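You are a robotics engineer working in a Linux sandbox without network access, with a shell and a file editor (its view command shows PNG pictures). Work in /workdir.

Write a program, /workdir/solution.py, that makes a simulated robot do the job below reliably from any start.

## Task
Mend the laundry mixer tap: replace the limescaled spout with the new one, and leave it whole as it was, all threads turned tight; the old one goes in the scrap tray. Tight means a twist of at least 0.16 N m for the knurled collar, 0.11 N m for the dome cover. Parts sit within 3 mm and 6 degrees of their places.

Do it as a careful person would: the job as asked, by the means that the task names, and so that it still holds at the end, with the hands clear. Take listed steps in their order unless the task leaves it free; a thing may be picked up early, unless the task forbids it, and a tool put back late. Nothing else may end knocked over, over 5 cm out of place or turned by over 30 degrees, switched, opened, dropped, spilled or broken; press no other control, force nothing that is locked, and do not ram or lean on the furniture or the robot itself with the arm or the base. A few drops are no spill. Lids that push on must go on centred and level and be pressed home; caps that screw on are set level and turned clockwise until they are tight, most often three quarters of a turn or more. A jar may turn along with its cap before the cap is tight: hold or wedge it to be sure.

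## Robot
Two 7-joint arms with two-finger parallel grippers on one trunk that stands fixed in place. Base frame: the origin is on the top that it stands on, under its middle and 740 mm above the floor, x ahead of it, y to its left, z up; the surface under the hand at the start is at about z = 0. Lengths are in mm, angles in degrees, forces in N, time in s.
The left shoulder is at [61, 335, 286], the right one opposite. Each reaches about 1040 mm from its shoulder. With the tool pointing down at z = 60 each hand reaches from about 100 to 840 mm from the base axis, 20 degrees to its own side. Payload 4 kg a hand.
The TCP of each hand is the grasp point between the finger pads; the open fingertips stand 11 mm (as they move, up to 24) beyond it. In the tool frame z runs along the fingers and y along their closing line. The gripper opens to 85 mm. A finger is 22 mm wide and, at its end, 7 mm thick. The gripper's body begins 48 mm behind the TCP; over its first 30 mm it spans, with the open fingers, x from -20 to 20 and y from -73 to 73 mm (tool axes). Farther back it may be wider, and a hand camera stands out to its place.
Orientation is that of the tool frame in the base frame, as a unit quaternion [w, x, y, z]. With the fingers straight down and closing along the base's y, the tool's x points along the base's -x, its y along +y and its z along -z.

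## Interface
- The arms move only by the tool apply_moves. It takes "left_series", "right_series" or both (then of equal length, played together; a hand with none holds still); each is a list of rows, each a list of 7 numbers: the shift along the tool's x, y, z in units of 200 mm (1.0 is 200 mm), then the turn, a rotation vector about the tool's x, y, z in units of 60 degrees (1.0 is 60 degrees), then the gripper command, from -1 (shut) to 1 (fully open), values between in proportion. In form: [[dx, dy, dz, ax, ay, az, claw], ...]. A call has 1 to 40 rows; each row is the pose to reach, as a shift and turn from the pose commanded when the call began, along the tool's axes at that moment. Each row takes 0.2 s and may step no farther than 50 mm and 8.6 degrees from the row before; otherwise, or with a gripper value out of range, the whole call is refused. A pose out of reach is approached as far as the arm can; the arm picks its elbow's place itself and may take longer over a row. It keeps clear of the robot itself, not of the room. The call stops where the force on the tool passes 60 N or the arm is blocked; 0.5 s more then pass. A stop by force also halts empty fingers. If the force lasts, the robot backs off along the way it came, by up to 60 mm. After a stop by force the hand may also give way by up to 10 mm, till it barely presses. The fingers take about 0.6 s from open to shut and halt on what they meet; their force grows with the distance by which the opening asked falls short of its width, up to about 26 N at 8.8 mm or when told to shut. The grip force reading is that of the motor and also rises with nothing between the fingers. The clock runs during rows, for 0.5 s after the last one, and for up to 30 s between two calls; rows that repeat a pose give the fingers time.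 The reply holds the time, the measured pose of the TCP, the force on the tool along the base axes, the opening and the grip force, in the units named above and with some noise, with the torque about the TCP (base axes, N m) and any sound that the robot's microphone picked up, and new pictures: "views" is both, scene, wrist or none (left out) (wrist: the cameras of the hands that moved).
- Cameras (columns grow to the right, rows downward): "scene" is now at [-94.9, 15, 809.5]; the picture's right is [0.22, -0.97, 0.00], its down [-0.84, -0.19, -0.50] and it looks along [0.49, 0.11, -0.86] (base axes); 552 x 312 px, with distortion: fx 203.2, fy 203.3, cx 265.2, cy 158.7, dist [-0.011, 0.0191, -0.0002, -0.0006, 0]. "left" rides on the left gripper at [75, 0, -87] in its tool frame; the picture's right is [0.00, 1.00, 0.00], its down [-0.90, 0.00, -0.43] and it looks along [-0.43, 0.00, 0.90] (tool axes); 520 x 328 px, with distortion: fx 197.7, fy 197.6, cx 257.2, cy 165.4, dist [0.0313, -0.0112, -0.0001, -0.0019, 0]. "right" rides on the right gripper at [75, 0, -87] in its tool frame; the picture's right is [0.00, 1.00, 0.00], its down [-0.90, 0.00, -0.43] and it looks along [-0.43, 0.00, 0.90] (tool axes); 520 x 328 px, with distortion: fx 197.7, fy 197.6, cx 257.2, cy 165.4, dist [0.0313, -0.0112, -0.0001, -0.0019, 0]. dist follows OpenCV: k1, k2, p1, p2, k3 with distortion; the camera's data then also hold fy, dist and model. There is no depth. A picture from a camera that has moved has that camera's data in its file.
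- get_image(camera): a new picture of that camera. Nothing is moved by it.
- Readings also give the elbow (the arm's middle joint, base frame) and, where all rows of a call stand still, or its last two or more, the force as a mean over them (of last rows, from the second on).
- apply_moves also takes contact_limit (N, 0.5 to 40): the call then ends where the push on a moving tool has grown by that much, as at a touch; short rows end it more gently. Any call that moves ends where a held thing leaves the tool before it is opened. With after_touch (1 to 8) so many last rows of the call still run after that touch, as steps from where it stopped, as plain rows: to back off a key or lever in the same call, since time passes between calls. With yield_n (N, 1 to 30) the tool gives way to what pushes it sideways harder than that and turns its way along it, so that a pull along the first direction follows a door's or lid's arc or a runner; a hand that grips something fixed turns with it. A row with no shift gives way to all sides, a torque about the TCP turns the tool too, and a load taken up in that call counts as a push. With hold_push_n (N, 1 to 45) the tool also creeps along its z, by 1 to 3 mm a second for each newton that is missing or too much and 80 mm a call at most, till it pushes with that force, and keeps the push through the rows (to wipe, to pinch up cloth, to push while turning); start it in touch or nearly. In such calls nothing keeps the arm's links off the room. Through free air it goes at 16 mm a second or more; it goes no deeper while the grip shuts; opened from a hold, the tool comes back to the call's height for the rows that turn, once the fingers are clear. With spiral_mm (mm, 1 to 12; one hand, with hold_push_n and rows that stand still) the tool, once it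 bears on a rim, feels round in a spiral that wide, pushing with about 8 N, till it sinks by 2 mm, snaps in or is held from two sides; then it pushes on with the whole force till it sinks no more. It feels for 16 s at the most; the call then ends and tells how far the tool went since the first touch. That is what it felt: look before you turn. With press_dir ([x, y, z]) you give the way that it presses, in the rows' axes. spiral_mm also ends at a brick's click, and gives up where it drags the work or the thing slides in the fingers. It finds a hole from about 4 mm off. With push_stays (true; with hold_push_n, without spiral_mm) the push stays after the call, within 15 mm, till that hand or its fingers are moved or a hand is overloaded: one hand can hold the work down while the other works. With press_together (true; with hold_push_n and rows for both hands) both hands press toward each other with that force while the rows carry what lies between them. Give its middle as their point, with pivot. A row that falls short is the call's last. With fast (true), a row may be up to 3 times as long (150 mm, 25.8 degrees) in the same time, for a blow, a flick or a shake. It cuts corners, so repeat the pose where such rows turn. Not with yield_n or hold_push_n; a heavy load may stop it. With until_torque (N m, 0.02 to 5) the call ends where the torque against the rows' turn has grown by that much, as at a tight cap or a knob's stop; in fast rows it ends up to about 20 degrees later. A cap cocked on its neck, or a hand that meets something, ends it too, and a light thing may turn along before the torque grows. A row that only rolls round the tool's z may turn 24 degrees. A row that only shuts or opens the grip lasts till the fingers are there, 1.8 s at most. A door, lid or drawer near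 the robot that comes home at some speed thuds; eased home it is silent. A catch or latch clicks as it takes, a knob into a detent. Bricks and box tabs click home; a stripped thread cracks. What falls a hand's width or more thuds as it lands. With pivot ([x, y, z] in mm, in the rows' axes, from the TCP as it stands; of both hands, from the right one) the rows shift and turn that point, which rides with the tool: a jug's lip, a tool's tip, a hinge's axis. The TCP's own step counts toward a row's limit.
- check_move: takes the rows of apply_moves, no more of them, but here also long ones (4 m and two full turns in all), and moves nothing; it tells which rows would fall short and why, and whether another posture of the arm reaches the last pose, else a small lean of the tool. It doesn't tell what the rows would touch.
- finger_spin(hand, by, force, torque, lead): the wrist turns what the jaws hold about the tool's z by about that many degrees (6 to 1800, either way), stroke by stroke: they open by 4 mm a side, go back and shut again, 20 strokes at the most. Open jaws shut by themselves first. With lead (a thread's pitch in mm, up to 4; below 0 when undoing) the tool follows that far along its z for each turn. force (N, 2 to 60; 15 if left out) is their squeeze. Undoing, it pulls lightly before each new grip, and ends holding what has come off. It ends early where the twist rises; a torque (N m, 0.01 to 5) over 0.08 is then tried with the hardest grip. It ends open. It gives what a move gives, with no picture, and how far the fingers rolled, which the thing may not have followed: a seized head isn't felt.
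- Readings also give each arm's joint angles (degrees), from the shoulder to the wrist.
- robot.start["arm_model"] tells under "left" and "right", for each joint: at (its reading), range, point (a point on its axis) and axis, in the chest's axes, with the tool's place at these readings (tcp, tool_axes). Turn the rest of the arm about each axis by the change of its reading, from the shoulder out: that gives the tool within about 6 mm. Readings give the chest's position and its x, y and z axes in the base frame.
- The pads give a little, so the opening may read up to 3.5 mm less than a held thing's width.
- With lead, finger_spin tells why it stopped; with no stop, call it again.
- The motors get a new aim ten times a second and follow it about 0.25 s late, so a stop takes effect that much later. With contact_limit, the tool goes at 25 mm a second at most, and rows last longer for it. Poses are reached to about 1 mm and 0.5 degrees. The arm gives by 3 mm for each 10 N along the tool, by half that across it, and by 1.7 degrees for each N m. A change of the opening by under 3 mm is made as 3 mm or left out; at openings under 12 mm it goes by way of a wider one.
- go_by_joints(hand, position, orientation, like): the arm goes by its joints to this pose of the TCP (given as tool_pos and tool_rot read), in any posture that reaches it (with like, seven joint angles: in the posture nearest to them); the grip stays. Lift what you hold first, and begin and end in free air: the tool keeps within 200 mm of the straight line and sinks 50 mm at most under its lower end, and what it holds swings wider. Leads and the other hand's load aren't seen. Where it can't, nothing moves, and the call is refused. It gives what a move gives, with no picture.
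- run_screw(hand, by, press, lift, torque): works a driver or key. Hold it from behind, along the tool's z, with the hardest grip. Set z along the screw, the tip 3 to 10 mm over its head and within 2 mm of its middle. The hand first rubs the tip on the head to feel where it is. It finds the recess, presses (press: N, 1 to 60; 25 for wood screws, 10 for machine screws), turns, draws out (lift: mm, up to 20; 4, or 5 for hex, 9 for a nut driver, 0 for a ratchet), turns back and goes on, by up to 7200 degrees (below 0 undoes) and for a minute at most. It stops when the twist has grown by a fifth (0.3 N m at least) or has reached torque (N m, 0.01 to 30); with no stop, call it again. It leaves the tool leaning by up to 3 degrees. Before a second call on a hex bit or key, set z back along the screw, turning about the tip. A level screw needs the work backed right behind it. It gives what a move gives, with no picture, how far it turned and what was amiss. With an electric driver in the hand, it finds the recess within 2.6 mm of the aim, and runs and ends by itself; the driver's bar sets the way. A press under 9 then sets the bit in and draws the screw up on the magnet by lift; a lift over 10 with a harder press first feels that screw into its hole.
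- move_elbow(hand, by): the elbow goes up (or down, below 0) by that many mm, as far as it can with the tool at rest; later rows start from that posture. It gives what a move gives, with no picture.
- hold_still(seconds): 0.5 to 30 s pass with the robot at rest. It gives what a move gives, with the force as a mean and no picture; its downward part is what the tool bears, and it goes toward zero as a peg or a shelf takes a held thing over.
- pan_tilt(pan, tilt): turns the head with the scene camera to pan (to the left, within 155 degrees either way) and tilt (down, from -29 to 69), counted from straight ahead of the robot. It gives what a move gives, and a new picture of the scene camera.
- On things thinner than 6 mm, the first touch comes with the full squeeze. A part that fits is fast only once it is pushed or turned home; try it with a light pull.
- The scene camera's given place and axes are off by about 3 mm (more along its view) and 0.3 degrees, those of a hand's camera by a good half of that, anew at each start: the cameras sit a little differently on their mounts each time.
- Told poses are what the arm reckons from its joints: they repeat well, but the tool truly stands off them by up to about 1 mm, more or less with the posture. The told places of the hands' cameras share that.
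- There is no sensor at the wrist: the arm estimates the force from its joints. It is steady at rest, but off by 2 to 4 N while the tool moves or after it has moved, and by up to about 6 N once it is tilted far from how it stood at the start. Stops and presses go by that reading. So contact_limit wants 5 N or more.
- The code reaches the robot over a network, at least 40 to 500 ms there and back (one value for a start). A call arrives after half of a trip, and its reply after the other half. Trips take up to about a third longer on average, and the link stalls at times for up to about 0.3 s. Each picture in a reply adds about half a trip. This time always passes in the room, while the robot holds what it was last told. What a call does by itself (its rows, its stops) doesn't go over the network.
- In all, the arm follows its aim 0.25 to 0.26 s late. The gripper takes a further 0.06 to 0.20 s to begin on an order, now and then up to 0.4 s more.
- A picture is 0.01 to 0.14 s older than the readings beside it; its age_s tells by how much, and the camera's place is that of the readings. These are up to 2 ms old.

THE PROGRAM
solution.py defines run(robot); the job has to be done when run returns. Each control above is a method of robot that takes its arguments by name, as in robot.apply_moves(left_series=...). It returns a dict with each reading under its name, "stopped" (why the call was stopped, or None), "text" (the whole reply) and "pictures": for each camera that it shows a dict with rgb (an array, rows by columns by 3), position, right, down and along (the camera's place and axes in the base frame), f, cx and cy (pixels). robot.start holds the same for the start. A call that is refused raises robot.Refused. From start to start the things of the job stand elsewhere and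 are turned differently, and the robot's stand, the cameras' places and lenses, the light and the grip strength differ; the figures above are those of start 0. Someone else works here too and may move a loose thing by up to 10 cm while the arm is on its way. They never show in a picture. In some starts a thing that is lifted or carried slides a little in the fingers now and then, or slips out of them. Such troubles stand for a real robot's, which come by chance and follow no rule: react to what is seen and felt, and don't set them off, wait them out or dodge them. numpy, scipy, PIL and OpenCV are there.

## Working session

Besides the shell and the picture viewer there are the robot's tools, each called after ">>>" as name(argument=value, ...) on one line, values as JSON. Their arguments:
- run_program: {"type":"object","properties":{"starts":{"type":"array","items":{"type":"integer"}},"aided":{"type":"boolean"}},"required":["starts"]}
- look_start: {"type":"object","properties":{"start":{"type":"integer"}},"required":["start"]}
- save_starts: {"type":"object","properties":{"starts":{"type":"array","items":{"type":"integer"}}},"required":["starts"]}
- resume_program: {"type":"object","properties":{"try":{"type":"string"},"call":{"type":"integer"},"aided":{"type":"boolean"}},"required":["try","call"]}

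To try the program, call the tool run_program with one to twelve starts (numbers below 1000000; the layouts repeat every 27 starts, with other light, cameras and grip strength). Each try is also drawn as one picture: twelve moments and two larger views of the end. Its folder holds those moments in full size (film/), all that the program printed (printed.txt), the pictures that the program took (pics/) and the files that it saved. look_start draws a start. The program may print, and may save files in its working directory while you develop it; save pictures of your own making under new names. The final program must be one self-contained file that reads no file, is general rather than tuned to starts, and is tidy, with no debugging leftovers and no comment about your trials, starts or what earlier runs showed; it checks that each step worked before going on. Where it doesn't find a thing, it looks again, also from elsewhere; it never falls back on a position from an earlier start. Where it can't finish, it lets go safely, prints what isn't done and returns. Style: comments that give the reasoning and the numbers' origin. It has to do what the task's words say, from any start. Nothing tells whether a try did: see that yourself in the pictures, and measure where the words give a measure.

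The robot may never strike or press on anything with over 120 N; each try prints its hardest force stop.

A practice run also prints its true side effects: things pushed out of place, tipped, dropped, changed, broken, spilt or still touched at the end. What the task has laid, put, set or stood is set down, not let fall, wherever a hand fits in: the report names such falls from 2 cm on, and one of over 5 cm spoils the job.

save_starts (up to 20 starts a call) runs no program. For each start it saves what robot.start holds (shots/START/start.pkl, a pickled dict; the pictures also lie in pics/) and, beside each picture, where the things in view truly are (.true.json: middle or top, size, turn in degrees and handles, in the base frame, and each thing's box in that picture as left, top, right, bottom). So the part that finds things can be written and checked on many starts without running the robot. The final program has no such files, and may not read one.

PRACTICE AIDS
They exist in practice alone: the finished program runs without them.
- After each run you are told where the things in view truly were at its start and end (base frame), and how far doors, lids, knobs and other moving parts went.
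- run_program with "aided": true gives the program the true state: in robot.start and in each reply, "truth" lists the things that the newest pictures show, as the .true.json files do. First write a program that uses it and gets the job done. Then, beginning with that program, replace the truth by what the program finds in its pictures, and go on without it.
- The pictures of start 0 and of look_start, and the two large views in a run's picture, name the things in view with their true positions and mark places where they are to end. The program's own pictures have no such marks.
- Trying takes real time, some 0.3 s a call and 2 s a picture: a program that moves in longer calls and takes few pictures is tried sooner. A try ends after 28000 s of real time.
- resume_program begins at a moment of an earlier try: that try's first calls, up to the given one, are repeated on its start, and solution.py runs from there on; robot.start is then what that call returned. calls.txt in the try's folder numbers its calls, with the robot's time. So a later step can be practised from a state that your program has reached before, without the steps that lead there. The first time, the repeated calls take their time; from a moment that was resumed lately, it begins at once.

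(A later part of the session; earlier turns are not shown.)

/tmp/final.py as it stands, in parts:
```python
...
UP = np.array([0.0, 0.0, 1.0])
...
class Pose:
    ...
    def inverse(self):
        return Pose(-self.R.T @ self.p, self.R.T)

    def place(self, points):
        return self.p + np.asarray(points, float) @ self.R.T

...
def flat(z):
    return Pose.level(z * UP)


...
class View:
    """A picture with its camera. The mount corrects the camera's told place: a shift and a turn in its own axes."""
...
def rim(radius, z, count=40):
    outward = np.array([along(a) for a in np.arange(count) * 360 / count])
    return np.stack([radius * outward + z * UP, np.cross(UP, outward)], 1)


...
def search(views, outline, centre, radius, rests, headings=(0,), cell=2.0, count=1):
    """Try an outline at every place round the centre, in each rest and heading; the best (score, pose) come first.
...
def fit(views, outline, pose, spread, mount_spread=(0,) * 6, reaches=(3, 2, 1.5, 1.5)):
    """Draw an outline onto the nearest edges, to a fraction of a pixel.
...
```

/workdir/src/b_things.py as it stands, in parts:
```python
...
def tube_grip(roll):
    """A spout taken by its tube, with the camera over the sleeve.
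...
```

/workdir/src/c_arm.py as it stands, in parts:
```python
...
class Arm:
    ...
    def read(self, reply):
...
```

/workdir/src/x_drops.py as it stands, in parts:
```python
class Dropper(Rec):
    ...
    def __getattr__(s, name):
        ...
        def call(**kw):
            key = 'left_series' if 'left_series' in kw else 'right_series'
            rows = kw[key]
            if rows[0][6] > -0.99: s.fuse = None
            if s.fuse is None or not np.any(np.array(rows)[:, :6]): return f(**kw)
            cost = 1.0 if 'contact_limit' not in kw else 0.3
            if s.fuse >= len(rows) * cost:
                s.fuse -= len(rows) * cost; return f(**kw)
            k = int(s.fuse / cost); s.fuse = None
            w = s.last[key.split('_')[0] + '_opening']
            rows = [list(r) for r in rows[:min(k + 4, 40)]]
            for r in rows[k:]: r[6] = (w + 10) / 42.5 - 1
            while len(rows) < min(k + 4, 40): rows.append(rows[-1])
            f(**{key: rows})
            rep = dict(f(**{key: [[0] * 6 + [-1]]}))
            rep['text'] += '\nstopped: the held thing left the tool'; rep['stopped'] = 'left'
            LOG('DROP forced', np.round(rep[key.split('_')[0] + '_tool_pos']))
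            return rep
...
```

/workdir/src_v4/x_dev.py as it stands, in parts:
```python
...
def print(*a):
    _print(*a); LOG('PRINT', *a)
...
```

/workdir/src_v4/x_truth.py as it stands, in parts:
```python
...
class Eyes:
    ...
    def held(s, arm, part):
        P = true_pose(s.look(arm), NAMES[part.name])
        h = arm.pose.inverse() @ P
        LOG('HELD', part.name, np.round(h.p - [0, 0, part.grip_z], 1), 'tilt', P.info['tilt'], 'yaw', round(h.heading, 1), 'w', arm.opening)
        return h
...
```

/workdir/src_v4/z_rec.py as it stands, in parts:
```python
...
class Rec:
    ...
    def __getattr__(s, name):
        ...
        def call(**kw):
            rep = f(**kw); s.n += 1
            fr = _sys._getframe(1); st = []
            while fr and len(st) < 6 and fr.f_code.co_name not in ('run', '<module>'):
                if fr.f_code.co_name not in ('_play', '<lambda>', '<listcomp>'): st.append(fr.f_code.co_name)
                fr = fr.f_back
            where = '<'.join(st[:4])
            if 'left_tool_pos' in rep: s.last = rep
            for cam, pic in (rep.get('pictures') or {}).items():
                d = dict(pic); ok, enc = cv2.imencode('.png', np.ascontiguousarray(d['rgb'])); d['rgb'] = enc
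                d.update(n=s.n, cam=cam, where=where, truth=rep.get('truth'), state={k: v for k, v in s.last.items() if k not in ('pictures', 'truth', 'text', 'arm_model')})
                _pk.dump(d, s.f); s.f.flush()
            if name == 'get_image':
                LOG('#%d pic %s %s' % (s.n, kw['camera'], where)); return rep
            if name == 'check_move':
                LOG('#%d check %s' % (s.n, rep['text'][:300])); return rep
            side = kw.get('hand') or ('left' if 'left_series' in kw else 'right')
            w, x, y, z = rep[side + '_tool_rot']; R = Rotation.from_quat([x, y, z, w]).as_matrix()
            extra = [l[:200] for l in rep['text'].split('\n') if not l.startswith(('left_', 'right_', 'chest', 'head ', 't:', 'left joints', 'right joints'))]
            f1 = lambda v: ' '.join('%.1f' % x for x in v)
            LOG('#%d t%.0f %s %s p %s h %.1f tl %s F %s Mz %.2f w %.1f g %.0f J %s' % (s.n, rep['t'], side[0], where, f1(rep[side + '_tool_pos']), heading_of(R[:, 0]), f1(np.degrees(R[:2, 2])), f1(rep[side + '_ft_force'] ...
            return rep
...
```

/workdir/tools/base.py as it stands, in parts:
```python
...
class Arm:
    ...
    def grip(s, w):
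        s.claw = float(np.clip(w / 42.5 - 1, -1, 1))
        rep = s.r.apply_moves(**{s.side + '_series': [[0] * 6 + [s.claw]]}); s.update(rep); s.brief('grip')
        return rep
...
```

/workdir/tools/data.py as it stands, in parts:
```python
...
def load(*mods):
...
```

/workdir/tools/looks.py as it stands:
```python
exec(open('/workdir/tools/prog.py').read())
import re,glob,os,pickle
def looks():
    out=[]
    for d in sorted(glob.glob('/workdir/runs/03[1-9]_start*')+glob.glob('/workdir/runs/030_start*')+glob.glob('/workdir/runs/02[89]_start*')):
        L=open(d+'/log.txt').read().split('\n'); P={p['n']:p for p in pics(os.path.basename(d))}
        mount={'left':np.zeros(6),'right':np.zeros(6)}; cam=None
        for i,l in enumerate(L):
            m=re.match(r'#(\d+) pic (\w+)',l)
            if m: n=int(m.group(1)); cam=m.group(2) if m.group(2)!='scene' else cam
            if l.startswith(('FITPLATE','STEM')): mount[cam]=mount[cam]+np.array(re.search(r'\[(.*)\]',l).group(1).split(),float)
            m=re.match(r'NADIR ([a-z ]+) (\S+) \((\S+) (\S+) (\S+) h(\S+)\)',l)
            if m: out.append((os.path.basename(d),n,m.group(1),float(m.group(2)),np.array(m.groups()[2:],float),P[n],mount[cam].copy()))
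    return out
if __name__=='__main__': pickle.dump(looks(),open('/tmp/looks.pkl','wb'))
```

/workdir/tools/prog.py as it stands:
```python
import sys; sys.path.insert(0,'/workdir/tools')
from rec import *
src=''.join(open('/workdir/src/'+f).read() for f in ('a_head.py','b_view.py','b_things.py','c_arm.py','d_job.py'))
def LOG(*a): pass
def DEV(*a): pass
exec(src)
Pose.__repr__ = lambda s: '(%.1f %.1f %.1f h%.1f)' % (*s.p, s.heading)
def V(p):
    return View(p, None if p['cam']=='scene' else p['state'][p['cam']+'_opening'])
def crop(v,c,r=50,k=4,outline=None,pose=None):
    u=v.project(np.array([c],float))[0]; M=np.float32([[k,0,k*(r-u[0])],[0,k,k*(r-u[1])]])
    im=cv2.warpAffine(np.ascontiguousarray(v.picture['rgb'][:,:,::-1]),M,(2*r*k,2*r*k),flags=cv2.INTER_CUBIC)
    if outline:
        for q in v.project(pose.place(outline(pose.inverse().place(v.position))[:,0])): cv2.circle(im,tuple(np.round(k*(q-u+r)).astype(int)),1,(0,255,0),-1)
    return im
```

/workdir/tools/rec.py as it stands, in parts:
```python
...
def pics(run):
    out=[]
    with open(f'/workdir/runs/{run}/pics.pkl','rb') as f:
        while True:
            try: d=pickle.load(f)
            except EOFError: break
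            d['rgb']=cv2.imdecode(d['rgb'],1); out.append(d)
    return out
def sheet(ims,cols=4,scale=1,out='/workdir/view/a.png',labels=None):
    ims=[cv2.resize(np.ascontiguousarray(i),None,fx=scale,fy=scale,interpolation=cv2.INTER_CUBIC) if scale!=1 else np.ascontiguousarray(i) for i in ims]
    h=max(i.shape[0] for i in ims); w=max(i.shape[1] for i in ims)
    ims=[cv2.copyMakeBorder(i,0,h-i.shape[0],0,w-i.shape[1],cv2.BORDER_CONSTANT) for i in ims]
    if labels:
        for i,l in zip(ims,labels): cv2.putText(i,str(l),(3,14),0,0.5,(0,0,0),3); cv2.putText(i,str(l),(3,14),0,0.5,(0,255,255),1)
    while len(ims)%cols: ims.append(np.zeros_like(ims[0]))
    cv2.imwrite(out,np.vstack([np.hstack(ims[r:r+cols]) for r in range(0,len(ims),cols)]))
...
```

View /workdir/view/a.png

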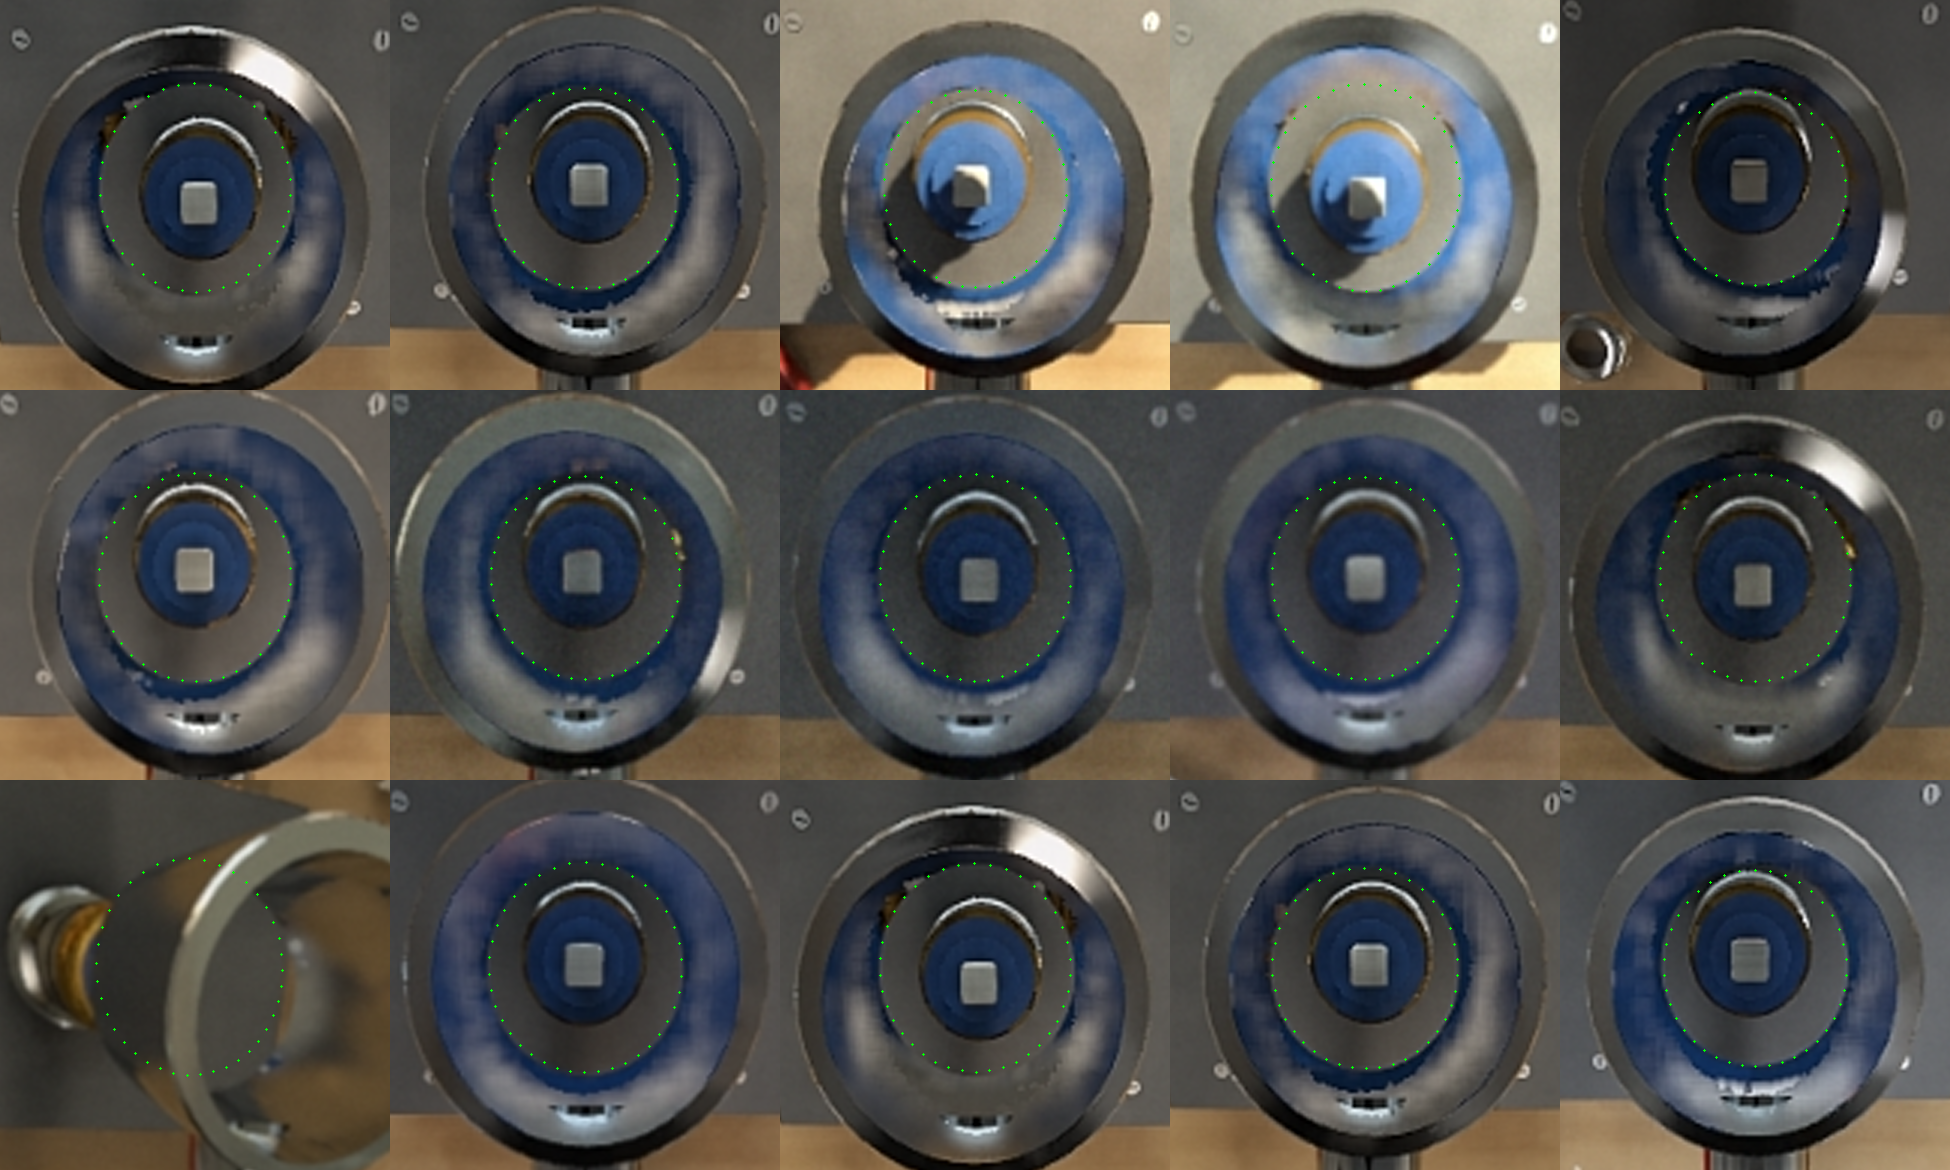

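```bash
cd /workdir && cat > /tmp/c5.py <<'E'
exec(open('/workdir/tools/prog.py').read())
import pickle,re
data=pickle.load(open('/tmp/held.pkl','rb'))
cases=[]
for run,p,t in data:
    st=p['state']; side=p['cam']; w,x,y,z=st[side+'_tool_rot']
    tool=Pose(np.array(st[side+'_tool_pos'],float),Rotation.from_quat([x,y,z,w]).as_matrix())
    log=open(f'/workdir/runs/{run}/log.txt').read(); log=log[:log.index('#%d pic'%p['n'])]
    roll=int(re.findall(r'PLAN \w+ (-?\d+)',log)[-1])
    mount=np.zeros(6); cur=None
    for l in log.split('\n'):
        if l.startswith('#') and ' pic ' in l: cur=l.split()[2]
        if l.startswith(('FITPLATE','STEM')) and cur==side: mount+=np.array(l[l.index('[')+1:-1].split(),float)
    view=View(p,st[side+'_opening'],mount); grip=tube_grip(roll)
    cases.append((run,roll,t,view,tool@grip.inverse()))
if __name__=='__main__':
  for run,roll,t,view,expected in cases:
    rests = [flat(expected.p[2] + dz) for dz in range(-12, 7, 2)]
    _, pose = search([view], sleeve_outline, expected.p, 6, rests, cell=0.5)[0]
    pose, support, _ = fit([view], sleeve_outline, Pose(pose.p, expected.R), [1, 1, 2, 0, 0, 0])
    out=[]
    for r,z in ((23.8,52),(20.2,52),(20.2,0)):
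        o=lambda eye: rim(r,z)
        q=pose
        if z==0: q=search([view],o,pose.p,7,[flat(pose.p[2])],cell=0.5)[0][1]
        q,sup,_=fit([view],o,q,[1,1,4,0,0,0])
        out.append('%s %.2f'%(np.round(expected.inverse().place(q.place(z*UP))-z*UP,1),sup))
    print(run[3:],roll,t['tilt'],'dz true %.1f'%(t['centre'][2]-39-expected.p[2]),*out)
E
python /tmp/c5.py
```

```text
_start10 -24 0 dz true 1.2 [-0.4  1.  -0.6] 0.78 [-0.2  1.4 -0.6] 0.77 [-3.  -1.2  1.3] 0.26
_start1 0 0 dz true -0.3 [ 0.4  0.2 -1.4] 0.75 [ 0.6  0.1 -0.7] 0.87 [0.9 0.2 1.8] 0.93
_start101 0 4 dz true -3.8 [ 0.7  1.  -1.4] 0.82 [ 0.7  1.  -0.1] 0.91 [-2.3  1.1  3. ] 0.78
_start101 0 3 dz true -1.2 [-0.6  1.8 -2.9] 0.80 [-0.5  1.8 -2.5] 0.77 [ 0.5 -0.3  0.4] 0.93
_start105 0 0 dz true -1.3 [-0.3  0.4 -2.8] 0.76 [-0.1  0.4 -2.7] 0.93 [-0.1  0.2  0.3] 0.88
_start107 0 2 dz true 0.5 [-0.3  0.9 -0.1] 0.86 [-0.3  0.8  0.3] 0.95 [ 0.  -0.6  2.7] 0.86
_start108 0 0 dz true -1.7 [ 0.4 -0.  -2.3] 0.70 [ 0.6 -0.  -2. ] 0.86 [0.7 0.4 0.9] 0.90
_start21 0 2 dz true -2.9 [-0.9 -0.3 -0.7] 0.88 [-0.9 -0.4  0. ] 0.90 [-2.8 -0.5  2.8] 0.72
_start0 0 0 dz true -1.5 [ 0.2  0.2 -2.9] 0.70 [ 0.6  0.  -2.7] 0.86 [ 0.5 -0.   0.5] 0.89
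_start4 0 2 dz true 0.0 [ 0.5 -1.4 -1.9] 0.75 [ 0.6 -1.4 -1.8] 0.88 [1.3 0.3 0.5] 0.84
_start5 0 0 dz true -0.3 [ 1.   0.4 -2.5] 0.77 [ 1.1  0.3 -2.1] 0.87 [1.2 0.2 0.8] 0.81
_start5 0 3 dz true 0.5 [ 0.1  1.2 -1.7] 0.65 [ 0.2  1.1 -1.4] 0.83 [ 0.7 -1.2  1.8] 0.89
_start6 0 0 dz true -1.0 [-0.7 -1.1 -2.6] 0.74 [-0.4 -1.1 -2.9] 0.88 [-0.3 -1.   0.6] 0.93
_start6 0 0 dz true -0.2 [ 0.5 -0.8 -1.3] 0.76 [ 0.7 -0.9 -1. ] 0.84 [ 1.3 -0.7  1.1] 0.88
_start9 0 2 dz true 0.6 [-0.4 -1.6 -1. ] 0.80 [-0.2 -1.6 -0.9] 0.88 [0.2 0.3 2.2] 0.85
_start110 0 0 dz true -2.3 [ 0.6  0.6 -3.1] 0.67 [ 0.7  0.5 -3.2] 0.89 [1.1 0.5 0.1] 0.89
_start111 -6 0 dz true -0.5 [ 0.3  0.7 -1.8] 0.71 [ 0.6  0.5 -1.5] 0.90 [0.4 0.8 2.1] 0.85
_start112 -18 0 dz true -1.5 [ 0.3  1.  -3. ] 0.82 [ 0.1  0.8 -2.1] 0.69 [ 0.4  2.4 -2.3] 0.46
_start113 0 0 dz true -0.5 [ 0.5 -0.3 -1.9] 0.76 [ 0.6 -0.3 -1.9] 0.87 [0.8 0.2 0.8] 0.86
_start114 0 1 dz true 0.8 [-0.   0.6 -1. ] 0.71 [ 0.1  0.5 -0.7] 0.87 [0.5 0.9 1.7] 0.91
_start115 0 0 dz true -1.2 [-0.1 -0.2 -2. ] 0.72 [ 0.1 -0.3 -1.7] 0.84 [ 0.4 -0.   1. ] 0.81
_start116 0 0 dz true -0.8 [-0.8  0.5 -2.1] 0.75 [-0.6  0.4 -1.9] 0.93 [-0.5 -0.   1.4] 0.94
_start117 -24 0 dz true -0.9 [ 0.4  0.2 -2.8] 0.83 [ 0.3  0.7 -2.8] 0.76 [-0.6 -3.8 -1. ] 0.34
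_start118 -24 0 dz true -0.9 [-0.2  0.6 -1.9] 0.79 [ 0.   0.4 -1.4] 0.73 [ 0.8 10.7 -2.2] 0.37
_start119 0 0 dz true -0.8 [ 0.1 -0.4 -1.3] 0.68 [ 0.3 -0.6 -1.1] 0.91 [ 0.8 -0.1  1.4] 0.88
_start120 0 0 dz true -1.7 [-0.6 -0.  -2. ] 0.79 [-0.4 -0.2 -1.7] 0.89 [-0.4 -0.2  1.4] 0.89
_start121 0 0 dz true -0.5 [-0.1 -0.6 -1. ] 0.69 [ 0.2 -0.5 -1. ] 0.88 [ 0.2 -0.3  2.4] 0.90
_start12 0 2 dz true 0.0 [-1.5  1.7 -2.2] 0.73 [-1.3  1.6 -1.5] 0.84 [-0.8  0.4  1.2] 0.90
_start13 0 0 dz true 0.2 [ 0.2 -0.3 -0.8] 0.65 [ 0.5 -0.4 -0.8] 0.88 [ 1.  -0.1  2.4] 0.79
_start15 0 0 dz true -0.5 [-0.1 -0.5 -1.1] 0.73 [ 0.1 -0.5 -1. ] 0.91 [ 0.3 -0.2  1.7] 0.92
_start16 0 3 dz true -2.5 [ 0.2 -0.3 -1.9] 0.80 [ 0.1 -0.4 -0.6] 0.87 [-2.2  0.3  2.5] 0.75
_start16 0 3 dz true 0.3 [-0.   1.3 -1.7] 0.73 [ 0.2  1.5 -1.5] 0.78 [ 0.6 -1.4  1.3] 0.91
_start16 0 0 dz true 0.6 [-0.  -0.6 -1.9] 0.77 [ 0.2 -0.7 -1.5] 0.89 [ 0.8 -0.6  1.7] 0.94
_start17 -18 0 dz true -0.9 [-0.6  0.5 -1.8] 0.77 [-0.3  0.6 -1.6] 0.78 [ 0.7  3.3 -4. ] 0.47
_start18 0 1 dz true -0.5 [-0.  -0.3 -2.1] 0.68 [ 0.1 -0.4 -1.6] 0.92 [0.3 0.3 0.8] 0.80
_start20 18 0 dz true 0.1 [ 1.4 -0.9 -2.4] 0.91 [ 1.2 -0.3 -1.2] 0.74 [ 1.9 -1.8 -1.9] 0.54
_start23 0 0 dz true -0.2 [ 0.4 -0.8 -1. ] 0.78 [ 0.7 -0.9 -0.7] 0.92 [ 0.6 -1.2  2. ] 0.79
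_start23 0 4 dz true -5.0 [-0.6  1.3 -3.4] 0.70 [-0.2  1.3 -3.1] 0.85 [-2.  -1.1  0.3] 0.74
```

```bash
cd /workdir && n=$(grep -n "old spout: the fingers did not" runs/032_start19/log.txt | head -1 | cut -d: -f1); sed -n "$((n-16)),$((n))p" runs/032_start19/log.txt | cut -c1-200; cat > /tmp/c6.py <<'E'
exec(open('/workdir/tools/prog.py').read())
ims=[];labels=[]
for run,name,a,b in (('032_start19','limescaled spout',200,300),('032_start14','glide ring',250,340),('032_start15','new spout',375,410),('032_start11','tap handle',30,90)):
    k=0
    for p in pics(run):
        if not a<=p['n']<=b or 'seek' not in p['where']: continue
        ims.append(p['rgb'][:,:,::-1]); labels.append('%s %d'%(run,p['n'])); k+=1
        if k==3: break
sheet(ims,3,1.2,labels=labels)
E
python /tmp/c6.py
```

```text
#218 pic right look<circle<surround<seek
#219 t462 r call<move<go<travel p 263.5 59.3 149.9 h -59.1 tl 0.1 -0.1 F 0.3 1.1 -0.2 Mz -0.04 w 85.2 g 0 J 80 29 26 102 -16 52 -107
#220 pic right look<circle<surround<seek
SIGHT old spout 50 0.73 (288.2 100.1 59.4 h-131.1) t108 | 0.69 (288.1 100.0 59.5 h-131.2) t108 | 0.68 (288.1 99.7 63.5 h-131.2) t108 | 0.37 (290.3 106.2 23.7 h-131.2) t90
FOUND old spout (288.2 100.1 59.4 h-131.1) tilt 108 None
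#221 pic right DEV<recover<insist
TRUE limescaled spout [268.0, 19.0, 31.0] tilt 106 ERR [-0.6  1.   0.9] 2
PINCH right -67.0 (276.9 28.7 46.7 h48.9) [0. 0. 0.]
#222 t469 r call<jaws<pinch<recover p 263.0 59.3 149.8 h -59.1 tl 0.1 -0.1 F -0.1 1.0 -0.2 Mz -0.03 w 43.2 g 0 J 80 29 26 102 -16 52 -107
#223 t471 r call<move<rise<travel p 262.9 59.4 300.3 h -59.1 tl 0.1 -0.1 F -0.3 -0.1 -1.4 Mz -0.16 w 43.2 g 0 J 84 20 30 86 -10 77 -112
#224 t475 r call<move<go<travel p 276.3 28.7 299.9 h 49.2 tl 0.4 -0.2 F -1.0 2.8 0.4 Mz 0.00 w 43.2 g 0 J 67 16 11 89 -3 75 -7
#225 t484 r call<move<lower<pinch p 277.0 27.9 100.9 h 49.1 tl 0.4 -0.2 F 0.4 0.6 -0.2 Mz 0.15 w 43.2 g 0 J 65 30 9 109 -6 41 -4
#226 t486 r call<move<lower<pinch p 277.0 27.6 71.3 h 49.0 tl 0.1 -0.3 F 0.4 1.8 -0.2 Mz 0.02 w 43.2 g 0 J 65 34 8 110 -7 36 -3
#227 t488 r call<move<lower<pinch p 277.3 28.5 65.8 h 49.0 tl 0.2 -0.3 F 0.0 1.6 1.1 Mz 0.05 w 43.2 g 0 J 65 34 8 110 -7 36 -3 stopped in row 7 (right hand): the force on the tool changed by as much a
#228 t489 r call<move<lower<pinch p 276.9 28.2 65.8 h 49.0 tl 0.2 -0.3 F -0.3 1.2 1.2 Mz -0.07 w 43.2 g 0 J 65 34 8 110 -7 36 -3 stopped in row 3 (right hand): the force on the tool changed by as much
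#229 t490 r call<move<pinch<recover p 277.1 28.3 69.3 h 49.0 tl 0.2 -0.2 F -0.2 2.1 -0.6 Mz -0.13 w 43.2 g 0 J 64 34 8 110 -7 36 -3
PRINT old spout: the fingers did not find it
```

View /workdir/view/a.png

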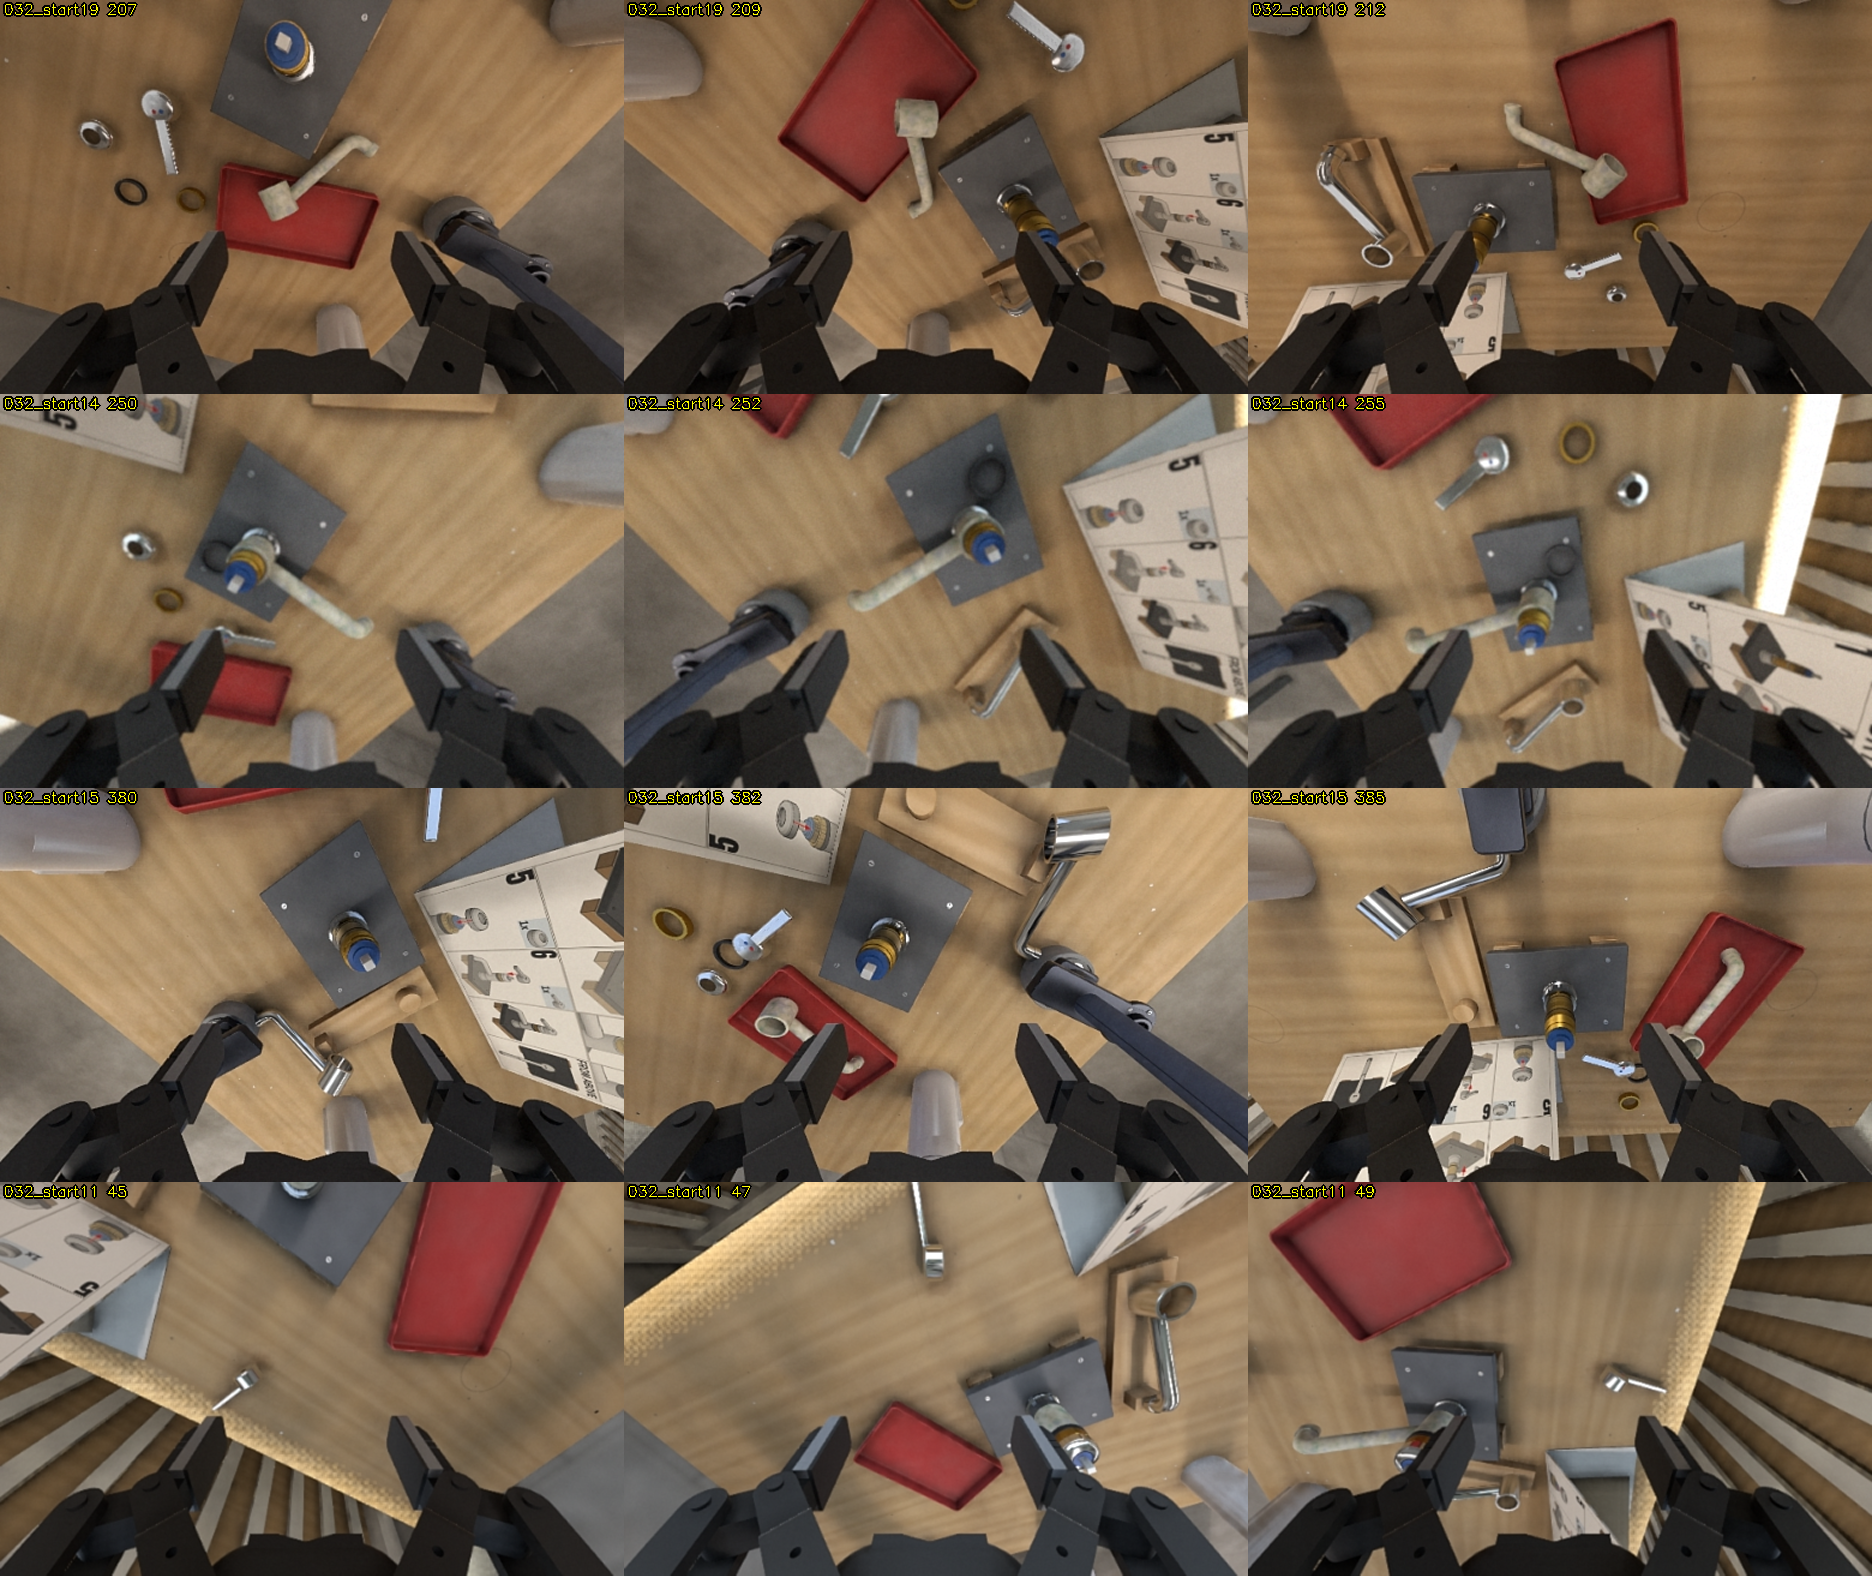

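```bash
cd /workdir && tools/rv 032_start14 200 | grep -A8 "DROP forced \[465" | head -12; tools/rv 032_start11 200| head -8;  tools/rv 032_start15 200 | grep -A6 "DROP forced \[206"; cat tools/merits.py | head -40; grep -n "TAP\|^TRAY\|^SPOUT" runs/032_start14/log.txt
```

```text
DROP forced [465. 105. 232.]
>>> glide ring Lost('it slipped out of the fingers')
SIGHT glide ring 170 0.56 (302 -22 63 h134) t23 | 0.41 (408 47 33 h-45) t7 | 0.40 (412 47 44 h42) t24 | 0.40 (369 -35 0 h-90) t0
SIGHT glide ring 50 0.31 (267 13 0 h-90) t0 | 0.24 (269 -71 0 h-0) t0 | 0.23 (325 -19 12 h-89) t28 | 0.23 (267 -26 0 h-45) t0
SIGHT glide ring 50 0.43 (413 50 38 h-45) t2 | 0.43 (415 48 49 h179) t19 | 0.42 (414 48 45 h-0) t5 | 0.40 (413 51 36 h-90) t10
SIGHT glide ring 170 0.41 (457 180 21 h90) t17 | 0.38 (419 51 55 h46) t18 | 0.37 (459 183 21 h135) t7 | 0.37 (423 21 0 h-45) t0
SIGHT glide ring 50 0.24 (509 131 32 h-137) t32 | 0.21 (476 151 0 h-45) t0 | 0.21 (431 131 0 h135) t0 | 0.19 (432 226 0 h180) t0
SIGHT glide ring 170 0.32 (420 100 62 h-88) t26 | 0.26 (427 88 43 h179) t8 | 0.25 (386 420 0 h45) t0 | 0.25 (427 84 39 h87) t41
SIGHT glide ring 170 0.37 (794 -59 62 h-133) t34 | 0.36 (683 -84 0 h-45) t0 | 0.33 (468 180 19 h47) t29 | 0.33 (811 -31 61 h-135) t24
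DROP forced [589.  70. 159.]
>>> handle Lost('it slipped out of the fingers')
SIGHT handle 170 0.48 (680 8 22 h-26) t90 | 0.37 (524 238 22 h113) t90 | 0.35 (534 220 22 h114) t90 | 0.32 (474 223 22 h120) t90
SIGHT handle 50 0.45 (686 5 22 h-26) t90 | 0.40 (692 21 29 h-17) t174 | 0.36 (699 31 22 h1) t90 | 0.35 (705 -4 22 h-22) t90
SIGHT handle 50 0.34 (486 200 36 h-151) t87 | 0.29 (499 286 22 h-58) t90 | 0.29 (522 238 22 h111) t90 | 0.27 (488 198 22 h-154) t90
SIGHT handle 170 0.45 (473 -148 22 h170) t90 | 0.44 (679 8 22 h-26) t90 | 0.38 (812 -13 74 h-33) t92 | 0.35 (812 -12 72 h-34) t90
SIGHT handle 50 0.36 (467 -149 75 h169) t85 | 0.34 (473 -184 34 h-172) t98 | 0.27 (454 -183 30 h-176) t95 | 0.26 (445 -197 72 h-180) t97
SIGHT handle 50 0.58 (856 -47 22 h38) t90 | 0.54 (863 32 22 h12) t90 | 0.51 (842 27 50 h9) t91 | 0.50 (826 23 73 h9) t93
DROP forced [206.  49. 234.]
>>> new spout Lost('it slipped out of the fingers')
SIGHT new spout 170 0.40 (46 -28 23 h-160) t90 | 0.32 (42 -33 84 h-162) t106 | 0.29 (49 7 23 h162) t90 | 0.29 (44 24 86 h179) t88
>>> new spout Trouble('the left arm did not arrive: out of reach')
SIGHT new spout 170 0.37 (46 -27 23 h-160) t90 | 0.34 (64 -28 62 h-156) t87 | 0.30 (42 -33 83 h-162) t106 | 0.27 (51 8 23 h162) t90
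>>> new spout Trouble('the left arm did not arrive: out of reach')
>>> new spout Trouble('the left arm did not arrive: out of reach')
import re,sys,glob,numpy as np
for d in sorted(sum((glob.glob('/workdir/runs/%s_start*'%b) for b in sys.argv[1:]),[])):
    L=[l for l in open(d+'/log.txt') if not l.startswith('#')]
    S=[]
    for i,l in enumerate(L):
        if l.startswith('SIGHT'): S.append(l)
        if l.startswith('FOUND'):
            m=[re.search(r' (170|\d\d) (-?\d\.\d\d)',s) for s in S[-2:]]
            t=L[i+1].strip()
            e=re.search(r'ERR \[(.*)\] (-?\d+)',t)
            err=np.linalg.norm([float(x) for x in e.group(1).split()]) if e else -1
            print(d[14:], 'n%d'%len(S), *[x.group(2) if x else None for x in m], 'err %.0f'%err, e and e.group(2), l.strip()[6:60]); S=[]
23:TAP 0.73 (370.6 0.0 0.0 h-179.8)
24:TRAY 0.99 (294.6 324.0 0.0 h18.0)
25:SPOUT 0.6 (390.6 -237.5 20.0 h-148.0)
35:SPOUT 0.8 (388.2 -236.5 20.0 h-148.0)
```

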